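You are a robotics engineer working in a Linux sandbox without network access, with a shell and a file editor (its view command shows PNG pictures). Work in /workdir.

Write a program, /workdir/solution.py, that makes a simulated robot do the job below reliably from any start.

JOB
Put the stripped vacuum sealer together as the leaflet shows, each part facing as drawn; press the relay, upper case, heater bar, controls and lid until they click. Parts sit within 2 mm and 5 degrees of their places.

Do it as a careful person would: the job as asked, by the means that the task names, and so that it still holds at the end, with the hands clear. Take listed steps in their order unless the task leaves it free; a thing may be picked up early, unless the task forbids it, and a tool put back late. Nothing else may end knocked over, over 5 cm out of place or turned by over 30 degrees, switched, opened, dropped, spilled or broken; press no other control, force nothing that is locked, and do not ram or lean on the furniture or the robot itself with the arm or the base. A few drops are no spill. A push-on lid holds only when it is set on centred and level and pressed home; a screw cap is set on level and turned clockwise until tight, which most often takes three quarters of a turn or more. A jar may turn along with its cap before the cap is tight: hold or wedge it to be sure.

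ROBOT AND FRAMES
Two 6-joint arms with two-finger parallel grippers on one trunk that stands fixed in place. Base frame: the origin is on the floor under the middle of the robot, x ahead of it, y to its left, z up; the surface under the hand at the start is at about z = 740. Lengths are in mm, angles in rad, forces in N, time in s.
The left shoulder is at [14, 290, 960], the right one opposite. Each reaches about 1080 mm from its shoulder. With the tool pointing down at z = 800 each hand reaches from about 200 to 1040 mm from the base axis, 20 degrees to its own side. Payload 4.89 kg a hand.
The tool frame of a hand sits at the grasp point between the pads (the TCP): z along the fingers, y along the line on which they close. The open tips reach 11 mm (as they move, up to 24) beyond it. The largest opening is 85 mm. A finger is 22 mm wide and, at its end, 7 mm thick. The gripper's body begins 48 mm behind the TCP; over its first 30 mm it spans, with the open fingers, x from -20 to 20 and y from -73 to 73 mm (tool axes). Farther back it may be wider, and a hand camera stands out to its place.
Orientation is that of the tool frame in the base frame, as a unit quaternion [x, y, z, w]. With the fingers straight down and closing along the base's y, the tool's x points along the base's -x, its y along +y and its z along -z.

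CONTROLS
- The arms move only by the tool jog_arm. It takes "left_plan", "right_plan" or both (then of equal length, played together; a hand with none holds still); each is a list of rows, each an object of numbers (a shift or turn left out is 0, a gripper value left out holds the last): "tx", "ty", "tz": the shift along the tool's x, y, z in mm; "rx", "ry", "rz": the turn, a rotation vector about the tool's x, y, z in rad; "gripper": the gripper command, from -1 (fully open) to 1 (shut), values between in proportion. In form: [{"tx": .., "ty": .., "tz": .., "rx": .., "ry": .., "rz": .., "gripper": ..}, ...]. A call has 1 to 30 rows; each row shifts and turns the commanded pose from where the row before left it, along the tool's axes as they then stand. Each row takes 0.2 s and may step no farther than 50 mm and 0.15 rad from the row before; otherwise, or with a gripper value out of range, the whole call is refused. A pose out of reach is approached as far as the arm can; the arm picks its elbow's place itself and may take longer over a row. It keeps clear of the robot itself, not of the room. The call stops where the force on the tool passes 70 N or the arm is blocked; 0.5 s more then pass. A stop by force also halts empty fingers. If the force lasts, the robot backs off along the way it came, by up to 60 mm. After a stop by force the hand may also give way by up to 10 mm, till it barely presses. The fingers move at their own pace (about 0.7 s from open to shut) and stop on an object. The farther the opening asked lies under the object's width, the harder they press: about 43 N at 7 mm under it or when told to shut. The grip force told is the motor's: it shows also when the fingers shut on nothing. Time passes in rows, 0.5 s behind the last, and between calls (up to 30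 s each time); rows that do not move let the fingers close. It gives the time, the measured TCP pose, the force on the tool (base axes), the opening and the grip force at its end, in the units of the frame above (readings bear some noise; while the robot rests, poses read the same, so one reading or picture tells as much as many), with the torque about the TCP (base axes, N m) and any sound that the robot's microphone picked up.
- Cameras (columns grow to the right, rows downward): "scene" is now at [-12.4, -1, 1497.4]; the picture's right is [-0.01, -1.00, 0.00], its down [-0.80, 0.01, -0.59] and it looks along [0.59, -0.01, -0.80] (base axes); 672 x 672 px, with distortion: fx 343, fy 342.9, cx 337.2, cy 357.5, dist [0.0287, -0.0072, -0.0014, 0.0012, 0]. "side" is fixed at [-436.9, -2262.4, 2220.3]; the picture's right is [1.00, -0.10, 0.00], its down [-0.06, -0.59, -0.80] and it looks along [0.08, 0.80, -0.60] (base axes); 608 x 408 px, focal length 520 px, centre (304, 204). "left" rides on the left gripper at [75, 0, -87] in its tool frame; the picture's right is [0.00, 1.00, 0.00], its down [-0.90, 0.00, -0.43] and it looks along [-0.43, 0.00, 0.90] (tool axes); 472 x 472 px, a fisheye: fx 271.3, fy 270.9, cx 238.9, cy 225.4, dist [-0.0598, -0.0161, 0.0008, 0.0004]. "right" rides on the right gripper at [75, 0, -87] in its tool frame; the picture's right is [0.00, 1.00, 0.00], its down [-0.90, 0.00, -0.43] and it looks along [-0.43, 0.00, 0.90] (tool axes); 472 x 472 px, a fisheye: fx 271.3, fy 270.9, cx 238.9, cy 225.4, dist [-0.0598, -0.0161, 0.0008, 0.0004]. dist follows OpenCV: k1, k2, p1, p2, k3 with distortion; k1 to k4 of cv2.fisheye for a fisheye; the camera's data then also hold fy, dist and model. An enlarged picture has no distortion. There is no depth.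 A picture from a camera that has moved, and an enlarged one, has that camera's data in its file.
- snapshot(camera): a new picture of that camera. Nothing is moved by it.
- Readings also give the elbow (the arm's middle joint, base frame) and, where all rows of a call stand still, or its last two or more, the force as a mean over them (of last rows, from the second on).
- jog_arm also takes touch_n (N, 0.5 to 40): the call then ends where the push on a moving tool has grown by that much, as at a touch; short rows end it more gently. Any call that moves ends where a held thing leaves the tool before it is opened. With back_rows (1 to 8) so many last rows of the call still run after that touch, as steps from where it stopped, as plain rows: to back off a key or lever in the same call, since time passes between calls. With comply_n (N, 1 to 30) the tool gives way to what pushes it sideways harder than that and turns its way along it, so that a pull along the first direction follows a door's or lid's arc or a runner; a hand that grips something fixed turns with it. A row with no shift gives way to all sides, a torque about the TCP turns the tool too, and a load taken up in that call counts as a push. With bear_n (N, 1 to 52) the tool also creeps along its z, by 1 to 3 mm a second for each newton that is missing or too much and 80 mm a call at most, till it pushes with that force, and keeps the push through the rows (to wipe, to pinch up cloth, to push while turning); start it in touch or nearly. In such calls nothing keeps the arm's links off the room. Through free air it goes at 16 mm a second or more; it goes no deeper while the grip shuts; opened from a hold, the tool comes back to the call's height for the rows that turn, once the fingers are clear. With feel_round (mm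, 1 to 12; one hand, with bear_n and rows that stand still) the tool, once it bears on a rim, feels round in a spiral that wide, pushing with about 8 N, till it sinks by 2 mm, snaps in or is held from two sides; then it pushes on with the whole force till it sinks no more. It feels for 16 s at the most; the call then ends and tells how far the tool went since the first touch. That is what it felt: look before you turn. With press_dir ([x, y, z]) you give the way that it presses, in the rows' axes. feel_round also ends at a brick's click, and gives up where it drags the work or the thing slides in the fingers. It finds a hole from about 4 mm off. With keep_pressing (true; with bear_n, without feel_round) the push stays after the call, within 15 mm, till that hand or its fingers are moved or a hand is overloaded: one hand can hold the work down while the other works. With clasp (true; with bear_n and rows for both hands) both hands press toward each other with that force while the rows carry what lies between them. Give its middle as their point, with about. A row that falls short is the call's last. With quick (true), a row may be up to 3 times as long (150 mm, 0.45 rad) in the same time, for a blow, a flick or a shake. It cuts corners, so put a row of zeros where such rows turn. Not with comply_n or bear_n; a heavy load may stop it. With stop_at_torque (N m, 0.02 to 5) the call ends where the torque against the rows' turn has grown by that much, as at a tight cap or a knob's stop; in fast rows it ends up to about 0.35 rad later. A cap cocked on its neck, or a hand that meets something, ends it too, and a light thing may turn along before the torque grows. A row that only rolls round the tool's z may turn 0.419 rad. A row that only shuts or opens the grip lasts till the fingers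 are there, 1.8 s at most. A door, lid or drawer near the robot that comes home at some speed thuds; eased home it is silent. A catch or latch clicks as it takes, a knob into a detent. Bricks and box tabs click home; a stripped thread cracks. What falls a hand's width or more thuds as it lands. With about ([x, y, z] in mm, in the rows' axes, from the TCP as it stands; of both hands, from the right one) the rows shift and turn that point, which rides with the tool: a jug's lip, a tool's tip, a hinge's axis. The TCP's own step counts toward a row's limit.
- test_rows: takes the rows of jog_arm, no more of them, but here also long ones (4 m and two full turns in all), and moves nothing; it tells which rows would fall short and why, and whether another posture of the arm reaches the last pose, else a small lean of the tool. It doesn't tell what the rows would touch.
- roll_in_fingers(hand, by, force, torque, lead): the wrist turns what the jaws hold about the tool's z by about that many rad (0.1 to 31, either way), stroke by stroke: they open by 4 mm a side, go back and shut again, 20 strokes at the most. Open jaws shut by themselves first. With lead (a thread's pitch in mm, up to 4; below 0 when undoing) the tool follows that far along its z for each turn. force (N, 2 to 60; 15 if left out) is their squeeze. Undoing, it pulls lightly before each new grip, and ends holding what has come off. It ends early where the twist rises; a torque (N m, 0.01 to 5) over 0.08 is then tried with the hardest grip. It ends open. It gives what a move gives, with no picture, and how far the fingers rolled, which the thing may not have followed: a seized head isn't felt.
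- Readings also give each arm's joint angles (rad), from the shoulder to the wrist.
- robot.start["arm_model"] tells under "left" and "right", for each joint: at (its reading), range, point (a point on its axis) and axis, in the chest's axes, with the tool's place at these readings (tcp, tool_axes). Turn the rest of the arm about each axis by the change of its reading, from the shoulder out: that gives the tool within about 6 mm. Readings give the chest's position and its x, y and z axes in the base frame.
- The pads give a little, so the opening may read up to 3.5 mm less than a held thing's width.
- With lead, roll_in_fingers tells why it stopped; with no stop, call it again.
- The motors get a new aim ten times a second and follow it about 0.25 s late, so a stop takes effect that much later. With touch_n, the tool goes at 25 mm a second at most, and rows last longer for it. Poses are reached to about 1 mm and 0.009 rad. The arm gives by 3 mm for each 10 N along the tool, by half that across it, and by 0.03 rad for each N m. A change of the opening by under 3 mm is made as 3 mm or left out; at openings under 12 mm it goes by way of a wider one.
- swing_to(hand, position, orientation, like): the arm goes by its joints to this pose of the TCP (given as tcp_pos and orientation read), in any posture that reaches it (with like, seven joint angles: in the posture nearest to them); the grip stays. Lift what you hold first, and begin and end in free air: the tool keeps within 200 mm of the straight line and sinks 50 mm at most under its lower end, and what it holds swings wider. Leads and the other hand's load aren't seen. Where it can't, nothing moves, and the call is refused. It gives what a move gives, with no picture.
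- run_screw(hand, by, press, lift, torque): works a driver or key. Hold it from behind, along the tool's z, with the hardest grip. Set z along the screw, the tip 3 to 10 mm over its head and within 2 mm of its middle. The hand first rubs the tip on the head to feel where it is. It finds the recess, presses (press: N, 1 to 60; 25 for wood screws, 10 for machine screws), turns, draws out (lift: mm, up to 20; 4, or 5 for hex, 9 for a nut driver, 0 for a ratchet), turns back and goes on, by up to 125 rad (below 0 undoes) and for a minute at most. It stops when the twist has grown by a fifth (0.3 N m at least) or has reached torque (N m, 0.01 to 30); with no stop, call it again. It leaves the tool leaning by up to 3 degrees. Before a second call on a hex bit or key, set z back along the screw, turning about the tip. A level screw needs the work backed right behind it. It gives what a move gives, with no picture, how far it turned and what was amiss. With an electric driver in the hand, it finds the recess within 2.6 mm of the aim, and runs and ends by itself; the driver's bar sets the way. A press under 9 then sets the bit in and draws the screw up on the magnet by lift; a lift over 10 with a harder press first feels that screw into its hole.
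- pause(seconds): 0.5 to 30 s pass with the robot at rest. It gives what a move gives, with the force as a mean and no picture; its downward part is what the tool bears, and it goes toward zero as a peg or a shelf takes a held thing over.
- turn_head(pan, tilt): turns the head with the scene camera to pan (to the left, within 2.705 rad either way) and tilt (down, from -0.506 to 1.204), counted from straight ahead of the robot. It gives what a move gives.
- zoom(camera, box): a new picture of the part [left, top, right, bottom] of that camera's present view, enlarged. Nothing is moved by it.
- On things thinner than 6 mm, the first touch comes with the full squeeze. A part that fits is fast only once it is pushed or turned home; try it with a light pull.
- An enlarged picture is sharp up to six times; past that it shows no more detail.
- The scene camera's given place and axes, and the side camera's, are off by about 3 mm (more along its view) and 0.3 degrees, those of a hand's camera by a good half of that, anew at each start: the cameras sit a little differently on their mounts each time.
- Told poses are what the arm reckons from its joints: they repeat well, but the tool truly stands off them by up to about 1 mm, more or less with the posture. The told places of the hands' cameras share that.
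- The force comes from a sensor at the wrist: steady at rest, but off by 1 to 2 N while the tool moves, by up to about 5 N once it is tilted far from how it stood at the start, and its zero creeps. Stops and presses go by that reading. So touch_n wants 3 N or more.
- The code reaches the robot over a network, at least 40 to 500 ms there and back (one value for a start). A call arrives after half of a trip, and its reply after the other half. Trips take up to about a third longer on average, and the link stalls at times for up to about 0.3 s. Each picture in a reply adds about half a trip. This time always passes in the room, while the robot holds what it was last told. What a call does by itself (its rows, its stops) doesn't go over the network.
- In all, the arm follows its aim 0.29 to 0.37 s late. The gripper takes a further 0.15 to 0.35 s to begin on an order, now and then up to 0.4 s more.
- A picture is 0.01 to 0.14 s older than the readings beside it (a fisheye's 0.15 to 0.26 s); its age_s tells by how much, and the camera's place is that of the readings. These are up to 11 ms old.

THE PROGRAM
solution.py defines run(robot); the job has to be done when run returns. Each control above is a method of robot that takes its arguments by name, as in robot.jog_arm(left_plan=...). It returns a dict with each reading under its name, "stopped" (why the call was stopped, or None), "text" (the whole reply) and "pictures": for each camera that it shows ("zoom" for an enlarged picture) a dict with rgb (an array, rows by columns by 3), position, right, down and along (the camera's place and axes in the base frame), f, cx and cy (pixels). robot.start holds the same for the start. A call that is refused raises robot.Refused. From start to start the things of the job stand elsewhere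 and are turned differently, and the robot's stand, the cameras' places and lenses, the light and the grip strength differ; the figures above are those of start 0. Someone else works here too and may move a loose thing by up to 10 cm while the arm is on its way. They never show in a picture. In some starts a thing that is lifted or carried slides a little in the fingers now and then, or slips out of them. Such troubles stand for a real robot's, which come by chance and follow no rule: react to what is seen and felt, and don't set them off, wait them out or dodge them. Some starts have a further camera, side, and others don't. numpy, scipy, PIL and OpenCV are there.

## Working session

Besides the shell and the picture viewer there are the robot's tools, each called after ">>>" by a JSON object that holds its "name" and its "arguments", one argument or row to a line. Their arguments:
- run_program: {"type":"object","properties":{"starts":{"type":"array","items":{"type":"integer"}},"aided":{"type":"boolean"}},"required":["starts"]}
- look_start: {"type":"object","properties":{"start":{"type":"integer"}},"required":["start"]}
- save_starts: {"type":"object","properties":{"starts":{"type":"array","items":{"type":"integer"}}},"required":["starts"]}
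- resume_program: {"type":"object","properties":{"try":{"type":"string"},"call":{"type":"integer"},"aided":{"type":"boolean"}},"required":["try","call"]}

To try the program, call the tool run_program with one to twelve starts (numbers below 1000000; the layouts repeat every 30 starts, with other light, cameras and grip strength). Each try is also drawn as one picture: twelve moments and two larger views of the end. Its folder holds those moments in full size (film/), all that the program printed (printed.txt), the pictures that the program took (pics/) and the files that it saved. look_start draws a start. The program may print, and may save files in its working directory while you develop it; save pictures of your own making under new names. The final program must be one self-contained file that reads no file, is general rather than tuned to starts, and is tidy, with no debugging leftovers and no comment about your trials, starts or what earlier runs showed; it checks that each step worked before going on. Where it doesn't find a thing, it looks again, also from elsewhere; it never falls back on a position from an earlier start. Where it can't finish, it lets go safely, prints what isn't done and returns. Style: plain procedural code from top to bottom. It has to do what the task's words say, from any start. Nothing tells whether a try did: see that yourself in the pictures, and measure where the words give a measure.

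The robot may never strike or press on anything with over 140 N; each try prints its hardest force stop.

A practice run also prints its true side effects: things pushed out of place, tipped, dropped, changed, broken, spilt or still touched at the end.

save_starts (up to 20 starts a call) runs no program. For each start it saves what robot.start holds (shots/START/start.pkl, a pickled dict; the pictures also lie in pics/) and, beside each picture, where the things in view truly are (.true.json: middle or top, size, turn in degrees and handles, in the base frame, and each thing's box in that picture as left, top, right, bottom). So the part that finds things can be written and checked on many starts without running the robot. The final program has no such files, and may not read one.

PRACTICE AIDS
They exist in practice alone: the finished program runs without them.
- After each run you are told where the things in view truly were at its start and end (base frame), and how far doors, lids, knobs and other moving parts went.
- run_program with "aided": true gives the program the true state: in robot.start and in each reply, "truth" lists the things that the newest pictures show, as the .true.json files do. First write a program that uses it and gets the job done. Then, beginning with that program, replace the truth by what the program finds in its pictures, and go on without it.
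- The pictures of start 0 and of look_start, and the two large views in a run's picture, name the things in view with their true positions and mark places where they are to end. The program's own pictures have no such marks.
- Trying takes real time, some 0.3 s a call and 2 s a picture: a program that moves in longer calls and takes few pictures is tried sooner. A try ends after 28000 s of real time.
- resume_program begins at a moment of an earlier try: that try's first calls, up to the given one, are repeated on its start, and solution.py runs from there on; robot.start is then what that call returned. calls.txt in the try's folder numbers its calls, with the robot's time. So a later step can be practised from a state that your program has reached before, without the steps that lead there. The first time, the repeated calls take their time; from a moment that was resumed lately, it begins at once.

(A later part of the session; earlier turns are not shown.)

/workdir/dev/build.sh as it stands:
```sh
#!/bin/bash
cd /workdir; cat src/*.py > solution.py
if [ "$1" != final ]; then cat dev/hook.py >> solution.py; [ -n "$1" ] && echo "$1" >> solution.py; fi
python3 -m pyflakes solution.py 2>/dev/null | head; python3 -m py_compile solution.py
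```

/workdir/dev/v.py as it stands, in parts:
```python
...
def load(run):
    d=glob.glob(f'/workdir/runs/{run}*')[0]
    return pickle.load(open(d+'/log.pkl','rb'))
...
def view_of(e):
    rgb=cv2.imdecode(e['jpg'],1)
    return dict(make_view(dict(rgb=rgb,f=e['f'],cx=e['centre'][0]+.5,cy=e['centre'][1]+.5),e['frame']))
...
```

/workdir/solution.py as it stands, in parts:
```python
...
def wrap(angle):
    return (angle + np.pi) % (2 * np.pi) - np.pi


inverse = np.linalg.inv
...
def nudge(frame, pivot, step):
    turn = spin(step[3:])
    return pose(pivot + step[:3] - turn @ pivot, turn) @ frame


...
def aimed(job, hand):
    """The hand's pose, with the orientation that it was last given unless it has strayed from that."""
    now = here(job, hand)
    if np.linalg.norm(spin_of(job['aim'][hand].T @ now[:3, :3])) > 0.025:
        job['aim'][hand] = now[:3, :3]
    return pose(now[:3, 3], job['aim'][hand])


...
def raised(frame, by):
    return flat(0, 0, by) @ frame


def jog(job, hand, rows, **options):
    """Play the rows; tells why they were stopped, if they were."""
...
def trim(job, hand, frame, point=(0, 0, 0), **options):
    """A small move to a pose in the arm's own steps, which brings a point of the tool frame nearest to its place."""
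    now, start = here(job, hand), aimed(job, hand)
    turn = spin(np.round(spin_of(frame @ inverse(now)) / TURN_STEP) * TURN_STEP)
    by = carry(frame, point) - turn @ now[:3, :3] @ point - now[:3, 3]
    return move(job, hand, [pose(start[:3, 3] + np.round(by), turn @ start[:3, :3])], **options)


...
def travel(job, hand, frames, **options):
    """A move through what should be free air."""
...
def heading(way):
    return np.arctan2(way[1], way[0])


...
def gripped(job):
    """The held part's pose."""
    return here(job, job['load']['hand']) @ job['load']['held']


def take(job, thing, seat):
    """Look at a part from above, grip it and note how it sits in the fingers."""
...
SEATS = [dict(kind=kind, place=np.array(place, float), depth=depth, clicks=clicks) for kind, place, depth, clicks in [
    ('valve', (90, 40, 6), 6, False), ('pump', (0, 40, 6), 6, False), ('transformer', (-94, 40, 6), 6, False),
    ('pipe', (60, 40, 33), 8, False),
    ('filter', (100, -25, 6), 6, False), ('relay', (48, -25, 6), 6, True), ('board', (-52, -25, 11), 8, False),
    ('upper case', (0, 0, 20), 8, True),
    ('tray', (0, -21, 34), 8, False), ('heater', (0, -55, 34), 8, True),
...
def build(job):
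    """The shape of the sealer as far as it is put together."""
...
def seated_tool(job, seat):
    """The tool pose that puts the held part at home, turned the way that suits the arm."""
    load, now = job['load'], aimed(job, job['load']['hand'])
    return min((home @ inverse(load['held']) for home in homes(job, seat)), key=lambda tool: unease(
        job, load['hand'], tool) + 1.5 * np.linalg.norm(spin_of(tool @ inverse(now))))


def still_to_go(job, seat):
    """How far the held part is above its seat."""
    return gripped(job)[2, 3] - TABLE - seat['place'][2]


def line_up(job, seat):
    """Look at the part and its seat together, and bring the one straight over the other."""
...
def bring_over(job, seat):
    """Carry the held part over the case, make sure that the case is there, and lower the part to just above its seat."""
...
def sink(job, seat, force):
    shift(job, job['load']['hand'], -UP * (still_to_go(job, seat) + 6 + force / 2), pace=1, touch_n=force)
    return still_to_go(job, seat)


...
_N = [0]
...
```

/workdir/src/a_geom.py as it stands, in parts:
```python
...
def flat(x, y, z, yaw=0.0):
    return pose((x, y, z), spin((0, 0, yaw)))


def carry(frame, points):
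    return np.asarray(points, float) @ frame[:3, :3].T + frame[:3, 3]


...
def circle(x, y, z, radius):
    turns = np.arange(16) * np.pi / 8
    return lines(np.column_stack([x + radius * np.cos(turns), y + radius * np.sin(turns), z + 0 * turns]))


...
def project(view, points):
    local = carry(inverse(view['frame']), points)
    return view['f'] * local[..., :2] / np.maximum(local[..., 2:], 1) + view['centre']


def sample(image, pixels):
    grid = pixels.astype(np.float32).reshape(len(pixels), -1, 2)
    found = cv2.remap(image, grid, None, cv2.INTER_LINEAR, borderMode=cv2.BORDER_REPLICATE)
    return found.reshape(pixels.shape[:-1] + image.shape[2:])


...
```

View /workdir/pics/m.png

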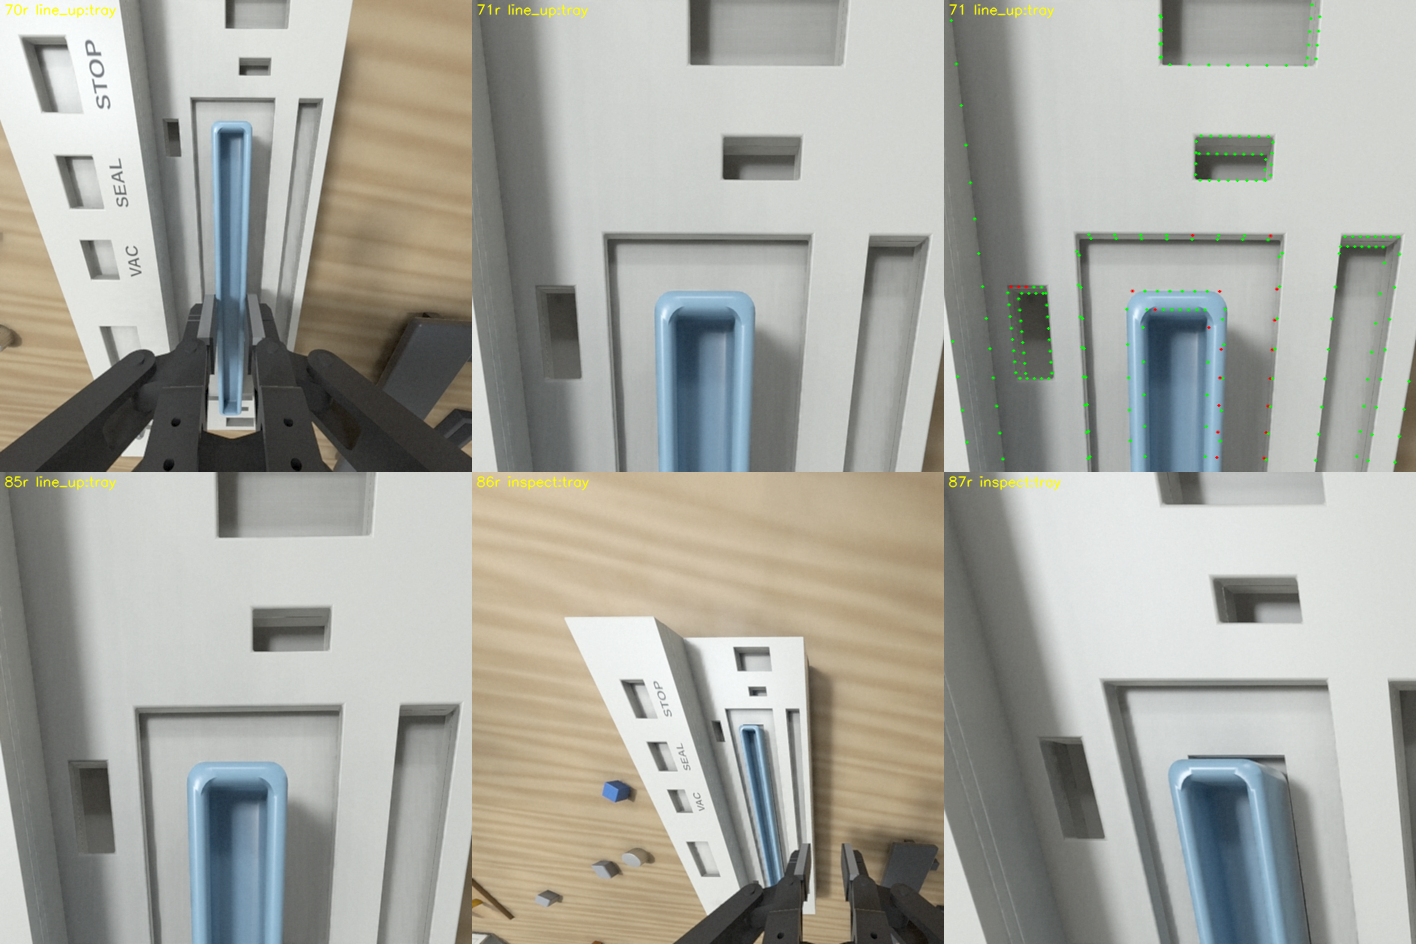

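```bash
cd /workdir && cat > dev/res.py <<'E'
# usage: res.py RUN CALL [extra.py ...]  -> solution.py that resumes from the saved job state
import sys,glob,pickle,base64,zlib,subprocess,numpy as np
run,call=sys.argv[1],int(sys.argv[2])
S=pickle.load(open(glob.glob(f'/workdir/runs/{run}*')[0]+'/log.pkl','rb'))['states']
st=pickle.loads(S[call])
for k,l in st['lens'].items(): st['lens'][k]=dict(l,rgb=l['rgb'].shape)
b=base64.b64encode(zlib.compress(pickle.dumps(st))).decode()
extra=f'''
import base64 as _b64, zlib as _zl
def begin(robot):
    job = _pk.loads(_zl.decompress(_b64.b64decode("{b}")))
    for l in job['lens'].values(): l['rgb'] = np.zeros(l['rgb'], np.uint8)
    job.update(robot=robot, read=dict(robot.start), done=SEATS[:len(job['done'])])
    _N[0] = {call}
    for k, v in globals().get('DEFAULTS', {{}}).items(): job.setdefault(k, v)
    build(job)
    return job
'''+''.join(open(f).read() for f in sys.argv[3:])
subprocess.run(['/workdir/dev/build.sh'])
open('/workdir/solution.py','a').write(extra)
print(sorted(S))
E
cat > dev/x1.py <<'E'
def _run(robot):
    job = begin(robot)
    seat = SEATS[len(job['done'])]
    job['shunned'], job['refuted'] = [], []
    thing = [t for t in job['loose'] if t['kind'] == seat['kind']][0]
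    plan = take(job, thing, seat); hand = plan['hand']
    bring_over(job, seat)
    line_up(job, seat)
    def off(): 
        o = inverse(job['case']['pose']) @ gripped(job)
        return '(%.1f %.1f z%.1f yaw%.1f)' % (*(o[:3, 3] - seat['place']), np.degrees(wrap(2 * heading(o[:3, 0])) / 2))
    for dx, dy, dr in [(0,0,0),(.5,0,0),(-.5,0,0),(1,0,0),(-1,0,0),(2,0,0),(-2,0,0),(0,1,0),(0,-1,0),(0,2,0),(0,0,.5),(0,0,-1),(-2,-1.5,.5),(2,1.5,-.5)]:
        tool = seated_tool(job, seat)
        c = job['case']['pose']
        aim = raised(nudge(tool, tool[:3, 3], np.r_[c[:3, :3] @ (dx, dy, 0), 0, 0, np.radians(dr)]), 8)
        travel(job, hand, [aim], pace=4, settle=True)
        trim(job, hand, aim, job['load']['held'][:3, 3], settle=True)
        s = 'try %s from %s' % ((dx, dy, dr), off())
        left = sink(job, seat, 10); s += ' sink ' + off()
        if left > 1:
            jog(job, hand, [{}] * 3, bear_n=12, feel_round=3); s += ' feel ' + off() + ' ' + ' '.join(l for l in job['read']['text'].split('\n') if not l.startswith(('left_', 'right_', 't:', 'chest', 'head')))[:150]
        print(s)
        travel(job, hand, [raised(aimed(job, hand), 12 - still_to_go(job, seat))], pace=4, settle=True)
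        line_up(job, seat)
E
python3 dev/res.py 012_start0 176 dev/x1.py; sed -n '174,179p' runs/012_start0/calls.txt | cut -c1-150
```

```text
[18, 39, 55, 71, 87, 103, 137, 153, 176, 240, 271, 313, 333, 409]
174 359.0 s jog_arm
175 359.2 s zoom
176 359.6 s zoom
177 366.9 s jog_arm
178 370.5 s jog_arm
179 370.8 s zoom
```

>>> {"name": "resume_program", "arguments": {
  "try": "012_start0",
  "call": 176
}}

```text
start 0: the program ran to its end; ended at 571 s after 116 calls; force stops 0; side effects: mini tray is still touched; picture: runs/013_start0/film.png
truly, at the start (base frame, mm): lower case middle [542.0, -50.0, 754.0], turned -173.0 degrees; transformer middle [463.0, -365.0, 759.0], turned -179.0 degrees; small pump middle [618.0, -453.0, 757.0], turned -41.0 degrees; air valve middle [508.0, -288.0, 757.0], turned -26.0 degrees; air filter middle [579.0, -276.0, 750.0], turned 5.0 degrees; air pipe middle [823.0, -459.0, 748.0], turned 33.0 degrees; control board middle [760.0, -324.0, 748.0], turned -89.0 degrees; drip tray middle [644.0, 440.0, 747.0], turned 27.0 degrees; oblong gasket middle [779.0, 247.0, 746.0], turned 173.0 degrees; relay middle [700.0, -324.0, 747.0], turned 82.0 degrees; upper case middle [796.0, -44.0, 766.0], turned -89.0 degrees; heater bar middle [632.0, 316.0, 746.0], turned -6.0 degrees; lid catch middle [665.0, -286.0, 746.0], turned 93.0 degrees; lid catch middle [745.0, -414.0, 746.0], turned 51.0 degrees; green key top middle [894.0, -340.0, 747.0], turned 78.0 degrees; orange key top middle [886.0, -403.0, 747.0], turned 154.0 degrees
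truly, at the end (base frame, mm): lower case middle [539.0, -50.0, 754.0], turned -174.0 degrees; transformer middle [636.0, -80.0, 765.0], turned -173.0 degrees; small pump middle [544.0, -90.0, 763.0], turned -174.0 degrees; air valve middle [455.0, -100.0, 763.0], turned 6.0 degrees; air filter middle [437.0, -36.0, 756.0], turned 8.0 degrees; air pipe middle [485.0, -97.0, 781.0], turned 7.0 degrees; control board middle [588.0, -20.0, 759.0], turned 6.0 degrees; drip tray middle [537.0, -31.0, 797.0], turned 6.0 degrees; oblong gasket middle [779.0, 247.0, 746.0], turned 173.0 degrees; relay middle [489.0, -31.0, 756.0], turned 6.0 degrees; upper case middle [539.0, -50.0, 786.0], turned -174.0 degrees; heater bar middle [632.0, 316.0, 746.0], turned -6.0 degrees; lid catch middle [665.0, -286.0, 746.0], turned 93.0 degrees; lid catch middle [745.0, -414.0, 746.0], turned 51.0 degrees; green key top middle [894.0, -340.0, 747.0], turned 78.0 degrees; orange key top middle [886.0, -403.0, 747.0], turned 154.0 degrees
try (0, 0, 0) from (0.3 -0.1 z7.5 yaw-0.2) sink (-0.3 0.3 z-0.1 yaw-0.1)
try (0.5, 0, 0) from (-0.2 -0.6 z7.2 yaw0.2) sink (-0.2 -0.5 z3.7 yaw0.2) feel (3.8 0.2 z-0.5 yaw-1.9) left joints allow a turn about the tool's z of: [3.665, -2.269] the left tool went since the first touch: [-3.6, -1.7, -4.0] stopped in row 3 (left ha
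try (-0.5, 0, 0) from (-0.3 -0.0 z7.4 yaw-0.0) sink (-0.7 0.2 z-0.6 yaw0.1)
try (1, 0, 0) from (0.5 -0.1 z8.4 yaw0.1) sink (0.4 -0.0 z-2.8 yaw0.1)
try (-1, 0, 0) from (-0.4 0.2 z7.6 yaw0.0) sink (-1.5 0.4 z-0.8 yaw0.2)
try (2, 0, 0) from (1.4 -0.1 z7.8 yaw0.2) sink (2.1 0.1 z-1.0 yaw0.1)
try (-2, 0, 0) from (-2.3 -0.1 z7.4 yaw0.4) sink (-3.5 -0.1 z-0.9 yaw0.4)
try (0, 1, 0) from (0.3 0.6 z7.9 yaw-0.2) sink (-0.1 1.0 z1.1 yaw-0.2) feel (-0.5 0.6 z-3.2 yaw-0.2) left joints allow a turn about the tool's z of: [3.665, -2.269] the left tool went since the first touch: [1.0, 0.0, -3.9] stopped in row 3 (left hand
try (0, -1, 0) from (0.2 -0.8 z8.6 yaw0.1) sink (0.3 -0.4 z0.6 yaw0.1)
try (0, 2, 0) from (0.3 1.8 z7.6 yaw0.0) sink (0.2 2.1 z0.7 yaw-0.1)
try (0, 0, 0.5) from (-0.2 0.1 z8.1 yaw0.5) sink (-1.5 0.3 z-1.1 yaw0.5)
try (0, 0, -1) from (-0.3 0.0 z7.6 yaw-1.1) sink (-0.1 0.1 z0.7 yaw-0.9)
try (-2, -1.5, 0.5) from (-1.5 -1.4 z8.4 yaw0.8) sink (-2.1 -1.5 z0.6 yaw0.7)
try (2, 1.5, -0.5) from (2.4 1.2 z8.9 yaw-0.4) sink (2.4 0.7 z0.9 yaw-0.4)
```

```bash
cd /workdir && grep -v "refit_case\| n1  " runs/013_start0/log.txt | cut -c1-330 | sed -n '14,62p'; python3 dev/v.py 013_start0 6r,8r,10r,12r,14r,16r,7r,9r,11r,13r,15r,17r 6 0.5
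```

```text
     best v6 refit_load tray m0.81 d[0.1 0.2 -0.2 | 0.0 -0.1 0.1]
     best v6 refit_load tray m0.83 d[-0.2 0.2 -2.9 | -0.1 1.6 0.2]
   #193 t390 l n4  -> [539.7 -28.2 813.9] y7.0 t-0.2 F[0.4, -0.3, 0.5] w16.1/35 
   #194 t392 l n3  -> [539.8 -28.2 812.9] y7.0 t0.3 F[0.9, 0.2, 0.3] w16.1/35 
      to go 7.5 off [ 0.32 -0.11]
   #195 t396 l n20 {'touch_n': 10} -> [540.3 -28.6 805.3] y7.1 t0.1 F[0.5, -1.4, 0.4] w16.1/35 TOUCH 15 
      to go -0.1 off [-0.26  0.3 ]
   #196 t398 l n6  -> [539.9 -28.5 816.6] y7.0 t0.3 F[1.3, -1.2, -0.7] w16.1/35 
     best v8 refit_load tray m0.80 d[0.1 0.2 -0.2 | 0.0 -0.1 0.1]
     best v8 refit_load tray m0.83 d[-0.2 0.2 -2.8 | -0.1 1.2 0.2]
   #200 t402 l n3  -> [539.8 -28.8 814. ] y7.5 t-0.1 F[1.2, -0.2, -0.1] w16.1/35 
   #201 t404 l n3  -> [540.  -27.6 812.6] y7.5 t-0.1 F[1.6, -0.1, -0.8] w16.1/35 
      to go 7.2 off [-0.15 -0.56]
   #202 t407 l n19 {'touch_n': 10} -> [540.1 -27.7 809.1] y7.5 t-0.1 F[2.1, -1.4, 0.6] w16.1/35 TOUCH 12 
      to go 3.7 off [-0.24 -0.45]
   #203 t417 l n3 {'bear_n': 12, 'feel_round': 3} -> [536.3 -29.2 804.9] y5.4 t-0.0 F[0.4, -0.3, -0.1] w16.4/35 the left tool went since the first touch: [-3.6, -1.7, -4.0] | stopped in row 3 (left hand): it sank and bears again, or is held from two sides; the commanded pose is now the measured one
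   #204 t419 l n6  -> [537.6 -28.9 817.2] y5.2 t-0.0 F[0.6, -0.9, -1.1] w16.1/35 
     best v10 refit_load tray m0.74 d[0.2 0.2 -0.3 | -0.0 0.1 0.2]
     best v10 refit_load tray m0.84 d[-0.0 0.1 -2.6 | 0.0 0.7 0.4]
   #208 t423 l n3  -> [538.6 -28.8 817. ] y6.2 t-0.5 F[1.4, -0.3, -0.8] w16.1/35 
   #209 t425 l n3  -> [538.5 -28.8 815.4] y6.2 t-0.5 F[0.9, 0.1, -0.9] w16.1/35 
      to go 7.4 off [-0.27 -0.01]
   #210 t429 l n19 {'touch_n': 10} -> [538.6 -29.1 807.4] y6.3 t-1.0 F[1.1, -0.4, 2.3] w16.1/35 TOUCH 16 
      to go -0.6 off [-0.68  0.19]
   #211 t431 l n6  -> [537.9 -29.1 819.4] y6.3 t-0.7 F[1.4, 0.2, -0.3] w16.1/35 
     best v12 refit_load tray m0.82 d[0.0 0.2 -0.2 | -0.0 -0.0 -0.0]
     best v12 refit_load tray m0.83 d[0.1 0.1 0.1 | 0.1 0.2 -0.1]
   #215 t435 l n3  -> [536.  -29.1 816.3] y6.3 t-0.7 F[1.2, -0.7, -0.4] w16.1/35 
   #216 t436 l n3  -> [536.1 -29.1 816.4] y6.3 t-0.7 F[1.2, -0.9, -0.5] w16.1/35 
      to go 8.4 off [ 0.51 -0.14]
   #217 t441 l n20 {'touch_n': 10} -> [536.4 -29.2 805.2] y6.3 t-0.3 F[1.2, -0.7, 1.7] w16.1/35 TOUCH 19 
      to go -2.8 off [ 0.42 -0.01]
   #218 t443 l n6  -> [536.2 -29.  819.7] y6.2 t-0.6 F[0.8, 0.3, -0.7] w16.1/34 
     best v14 refit_load tray m0.82 d[0.0 0.2 0.0 | 0.0 -0.0 -0.1]
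     best v14 refit_load tray m0.83 d[0.0 0.1 -0.4 | -0.1 0.6 -0.2]
   #222 t447 l n3  -> [538.3 -28.9 815.7] y6.2 t-0.6 F[1.7, -0.5, -1.1] w16.1/35 
   #223 t449 l n3  -> [537.2 -29.1 815.6] y6.2 t-0.6 F[1.4, -0.6, -1.1] w16.1/35 
      to go 7.6 off [-0.43  0.23]
   #224 t453 l n20 {'touch_n': 10} -> [537.9 -29.2 807.2] y6.4 t-1.2 F[0.5, -0.7, 1.5] w16.1/35 TOUCH 16 
      to go -0.8 off [-1.46  0.36]
   #225 t455 l n6  -> [537.  -29.  819.8] y5.8 t-0.5 F[1.4, -1.7, -0.8] w16.1/35 
     best v16 refit_load tray m0.81 d[0.0 0.2 -0.1 | -0.0 -0.0 -0.1]
     best v16 refit_load tray m0.82 d[0.0 0.2 -0.6 | -0.1 0.6 -0.2]
   #229 t459 l n4  -> [535.1 -29.  815.8] y6.4 t-0.5 F[0.8, -0.8, -1.0] w16.1/35 
   #230 t460 l n3  -> [535.2 -28.8 815.8] y6.4 t-0.4 F[1.0, -0.3, -1.1] w16.1/35 
      to go 7.8 off [ 1.44 -0.06]
   #231 t465 l n20 {'touch_n': 10} -> [534.8 -29.2 807. ] y6.3 t-0.1 F[1.1, -0.7, 1.4] w16.1/35 TOUCH 17 
      to go -1.0 off [2.08 0.08]
   #232 t467 l n6  -> [534.7 -28.5 819.7] y5.8 t-0.6 F[1.1, -0.6, -1.0] w16.1/35 
```

View /workdir/pics/m.png

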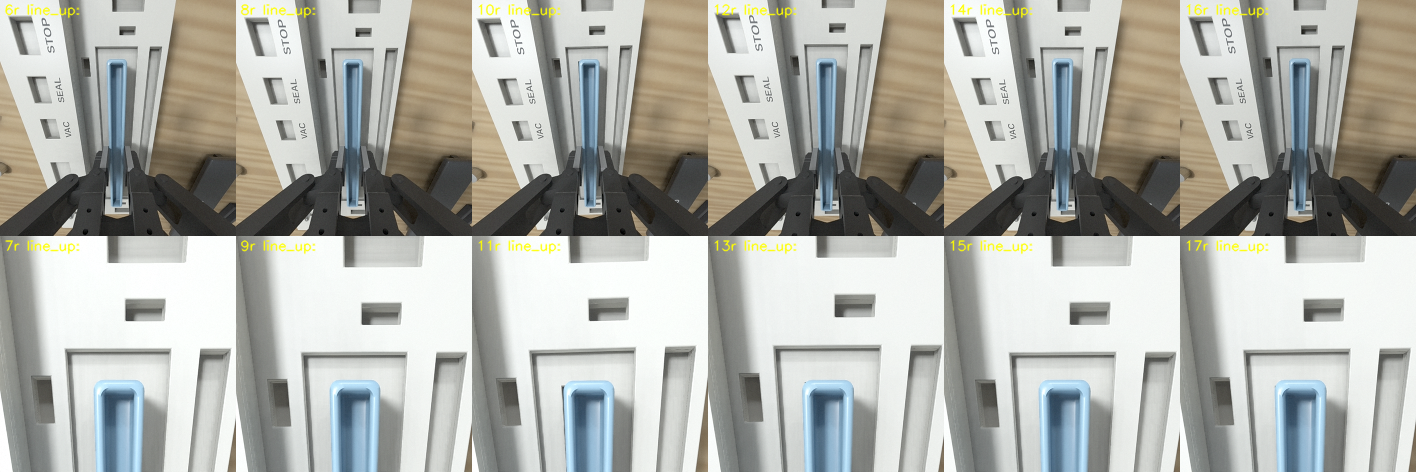

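```bash
cd /workdir && awk '/== gasket/,/== knob/' runs/012_start2/log.txt | cut -c1-150 | sed -n '4,30p';  awk '/== gasket/,/== knob/' runs/012_start0/log.txt | cut -c1-150 | sed -n '8,16p'; python3 dev/v.py 012_start2 | tr ' ' '\n' | grep gasket | tr '\n' ' '; python3 dev/v.py 012_start2 86r,87r,89r,89,90,92r 3 1
```

```text
     sightings v83 ['0.50']
     best v84 locate gasket m0.74 d[0.1 0.2 -0.0 | 0.0 0.0 -0.0]
  located gasket [465.5 447.7 739.7 | -0.0 0.0 168.6] [465.55 447.73 745.74]
  plan 1.9 left 36 50 seat
   #223 t479 l n5  -> [465.5 448.  808.8] y-11.7 t-0.0 F[0.2, -0.5, 1.0] w50.8/0 
   #224 t483 l n11 {'touch_n': 8} -> [466.1 447.9 769.3] y-11.7 t-0.0 F[-0.2, -0.5, 0.5] w50.8/0 
   #225 t485 l n1  -> [466.1 447.9 769.5] y-11.7 t-0.0 F[0.1, -0.5, 2.2] w32.5/7 
     best v86 take gasket m0.54 d[-0.0 -0.7 -0.0 | -0.0 -0.0 0.1]
  held [0.4 -0.7 29.8 | 180.0 0.0 -0.1] vs plan [0.4 -0.7 0.8 | -0.0 0.0 -0.1]
   #228 t490 l n15  -> [556.6 134.5 854.4] y-90.2 t-0.4 F[0.1, 0.0, 0.2] w32.5/7 
     best v88 refit_case built m0.70 d[0.0 -0.2 -0.0 | 0.0 -0.0 -0.0]
   #230 t495 l n15 {'touch_n': 6} -> [557.6 134.3 816.9] y-90.2 t-0.4 F[-0.2, -0.2, 0.6] w32.5/7 
     best v89 refit_load gasket m0.50 d[0.2 0.1 -0.3 | -0.0 0.1 0.1]
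     best v89 refit_load gasket m0.62 d[0.5 1.4 -6.1 | -0.9 -0.0 -0.1]
     best v89 refit_case built m0.69 d[-0.1 -0.1 -0.0 | -0.0 -0.0 0.0]
   #233 t498 l n1  -> [557.5 132.4 816.9] y-89.5 t1.1 F[0.1, 0.1, 0.5] w32.5/8 
      to go 2.1 off [0.11 0.23]
   #234 t502 l n14 {'touch_n': 10} -> [557.9 132.8 809.4] y-89.5 t1.1 F[0.0, -0.3, 2.1] w32.5/8 TOUCH 14 
      to go -5.4 off [-0.29  0.63]
   #235 t504 l n1  -> [557.6 132.8 809.4] y-89.5 t1.1 F[-1.5, -0.4, 0.8] w44.0/0 
   #236 t505 l n3  -> [557.7 132.9 844.5] y-89.5 t1.1 F[0.3, -0.1, 0.3] w44.0/0 
   #237 t507 l n4  -> [497.4 133.1 854.4] y-89.5 t1.1 F[0.3, 0.0, 0.3] w44.0/0 
     best v91 refit_case built m0.73 d[-0.1 0.3 0.0 | -0.0 -0.0 0.0]
     best v91 inspect gasket m0.70 d[0.5 -0.4 -1.6 | -2.1 0.3 -0.2]
  inspect 0.70 [-0.64 -0.47  0.39] [ 0.3   2.1  -0.15]
== knob (call 239, 311 s real)
  plan 3.3 left 36 50 seat
   #277 t549 l n5  -> [779.7 249.2 808.6] y-6.5 t0.2 F[1.5, -0.8, 0.1] w49.9/0 
   #278 t553 l n11 {'touch_n': 8} -> [779.2 248.1 767.8] y-6.5 t0.2 F[1.1, -0.9, -0.7] w49.9/0 
   #279 t554 l n1  -> [779.1 248.1 768.3] y-6.5 t0.2 F[1.9, -1.4, 0.5] w32.5/9 
     best v104 take gasket m0.52 d[-0.2 -0.7 -0.0 | -0.0 -0.0 -0.0]
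  held [-0.2 -0.8 29.2 | 180.0 -0.2 0.0] vs plan [-0.1 -0.8 0.3 | -0.0 -0.2 0.0]
   #282 t559 l n13  -> [539.8 -30.4 847.5] y7.2 t0.3 F[1.3, -0.6, -0.7] w32.5/8 
   #283 t560 l n3  -> [540.5 -27.9 853.6] y7.2 t0.3 F[0.7, -0.2, -0.8] w32.5/9 
     best v106 refit_case built m0.71 d[0.1 -0.2 0.0 | 0.0 0.0 0.0]
83:locate:gasket 84:locate:gasket 85:locate:gasket 86:take:gasket 87:take:gasket 88:bring_over:gasket 89:line_up:gasket 90:line_up:gasket 91:inspect:gasket 92:inspect:gasket 
```

View /workdir/pics/m.png

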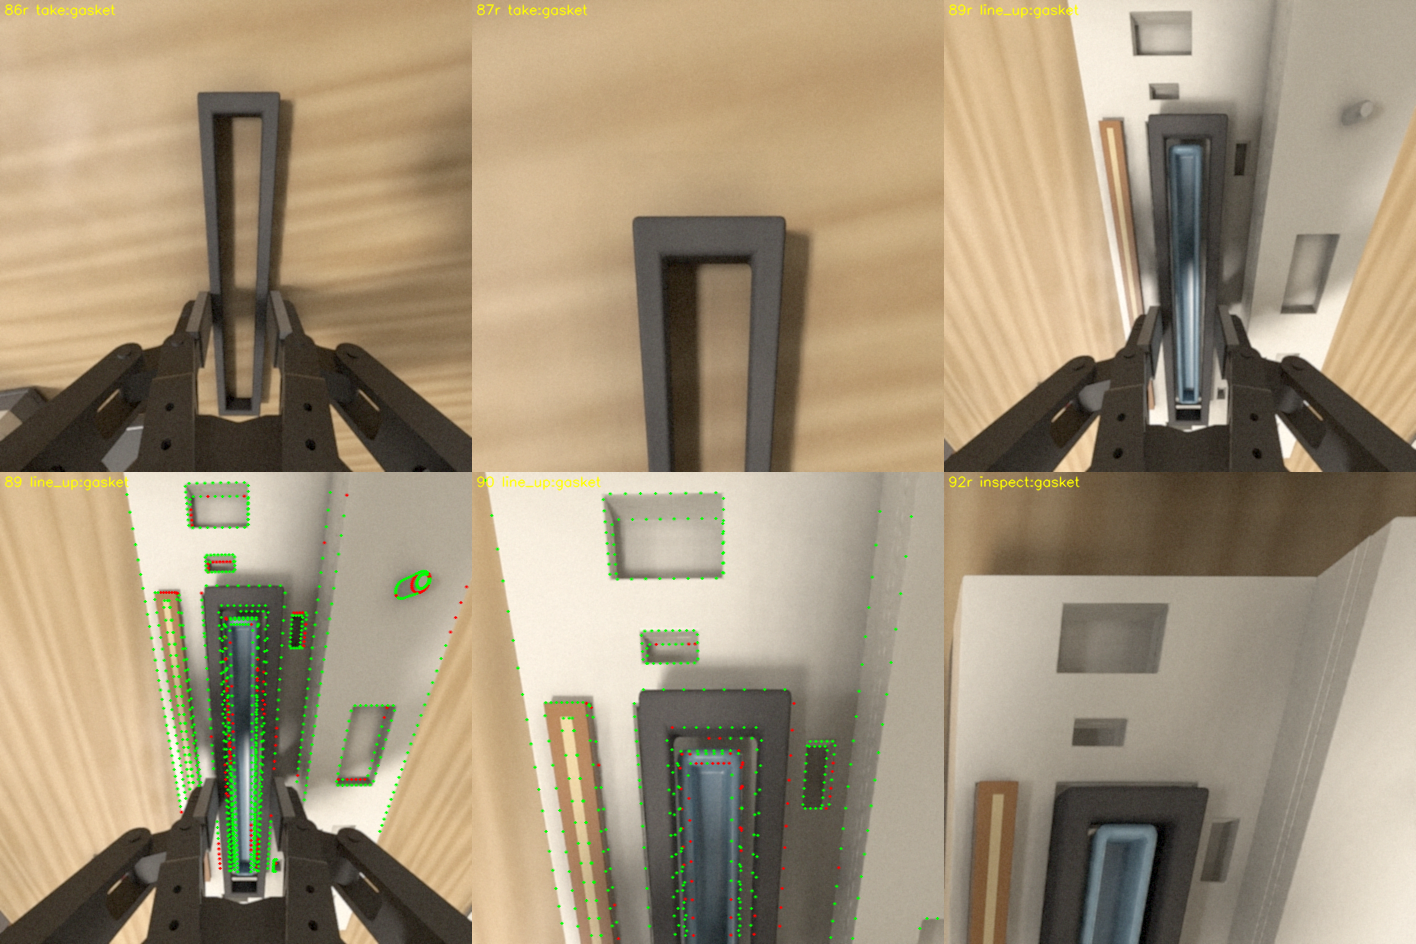

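```bash
cd /workdir && cat > dev/f2.py <<'E'
from v import *
def rect(e,F,z,x0,x1,y0,y1,s):
    v=view_of(e);X,Y=np.meshgrid(np.arange(x0,x1,1/s),np.arange(y0,y1,1/s))
    im=sample(v['rgb'],project(v,carry(F,np.stack([X,Y,0*X+z],-1))))
    im=(255*(im/255.)**.6).astype('u1')
    return im,lambda x,y:(int((x-x0)*s),int((y-y0)*s))
ims=[]
for run,ids,k,z,hw,hl in (('012_start2',(84,86,87),'gasket',12,18,100),('012_start0',(110,),'gasket',12,18,100),('012_start0',(65,67,68),'tray',13,8,90)):
    V=load(run)['views']
    for i in ids:
        e=V[i];F=[f for f in e['fits'] if f[0]==k][-1][2]
        if carry(inverse(F),e['frame'][:3,3])[0]<0: F=F@flat(0,0,0,np.pi)
        im,P=rect(e,F,z,-110,110,-hw-5,hw+5,6.5)
        for y in (-hw,hw,-hw+(7 if hw>10 else 2.6),hw-(7 if hw>10 else 2.6)):
            for x in range(-hl,hl+1,10): cv2.circle(im,P(x,y),1,(255,0,0),-1)
        ims.append(im)
cv2.imwrite('pics/m.png',np.vstack(ims)[...,::-1])
E
python3 dev/f2.py
```

```text
(no output)
```

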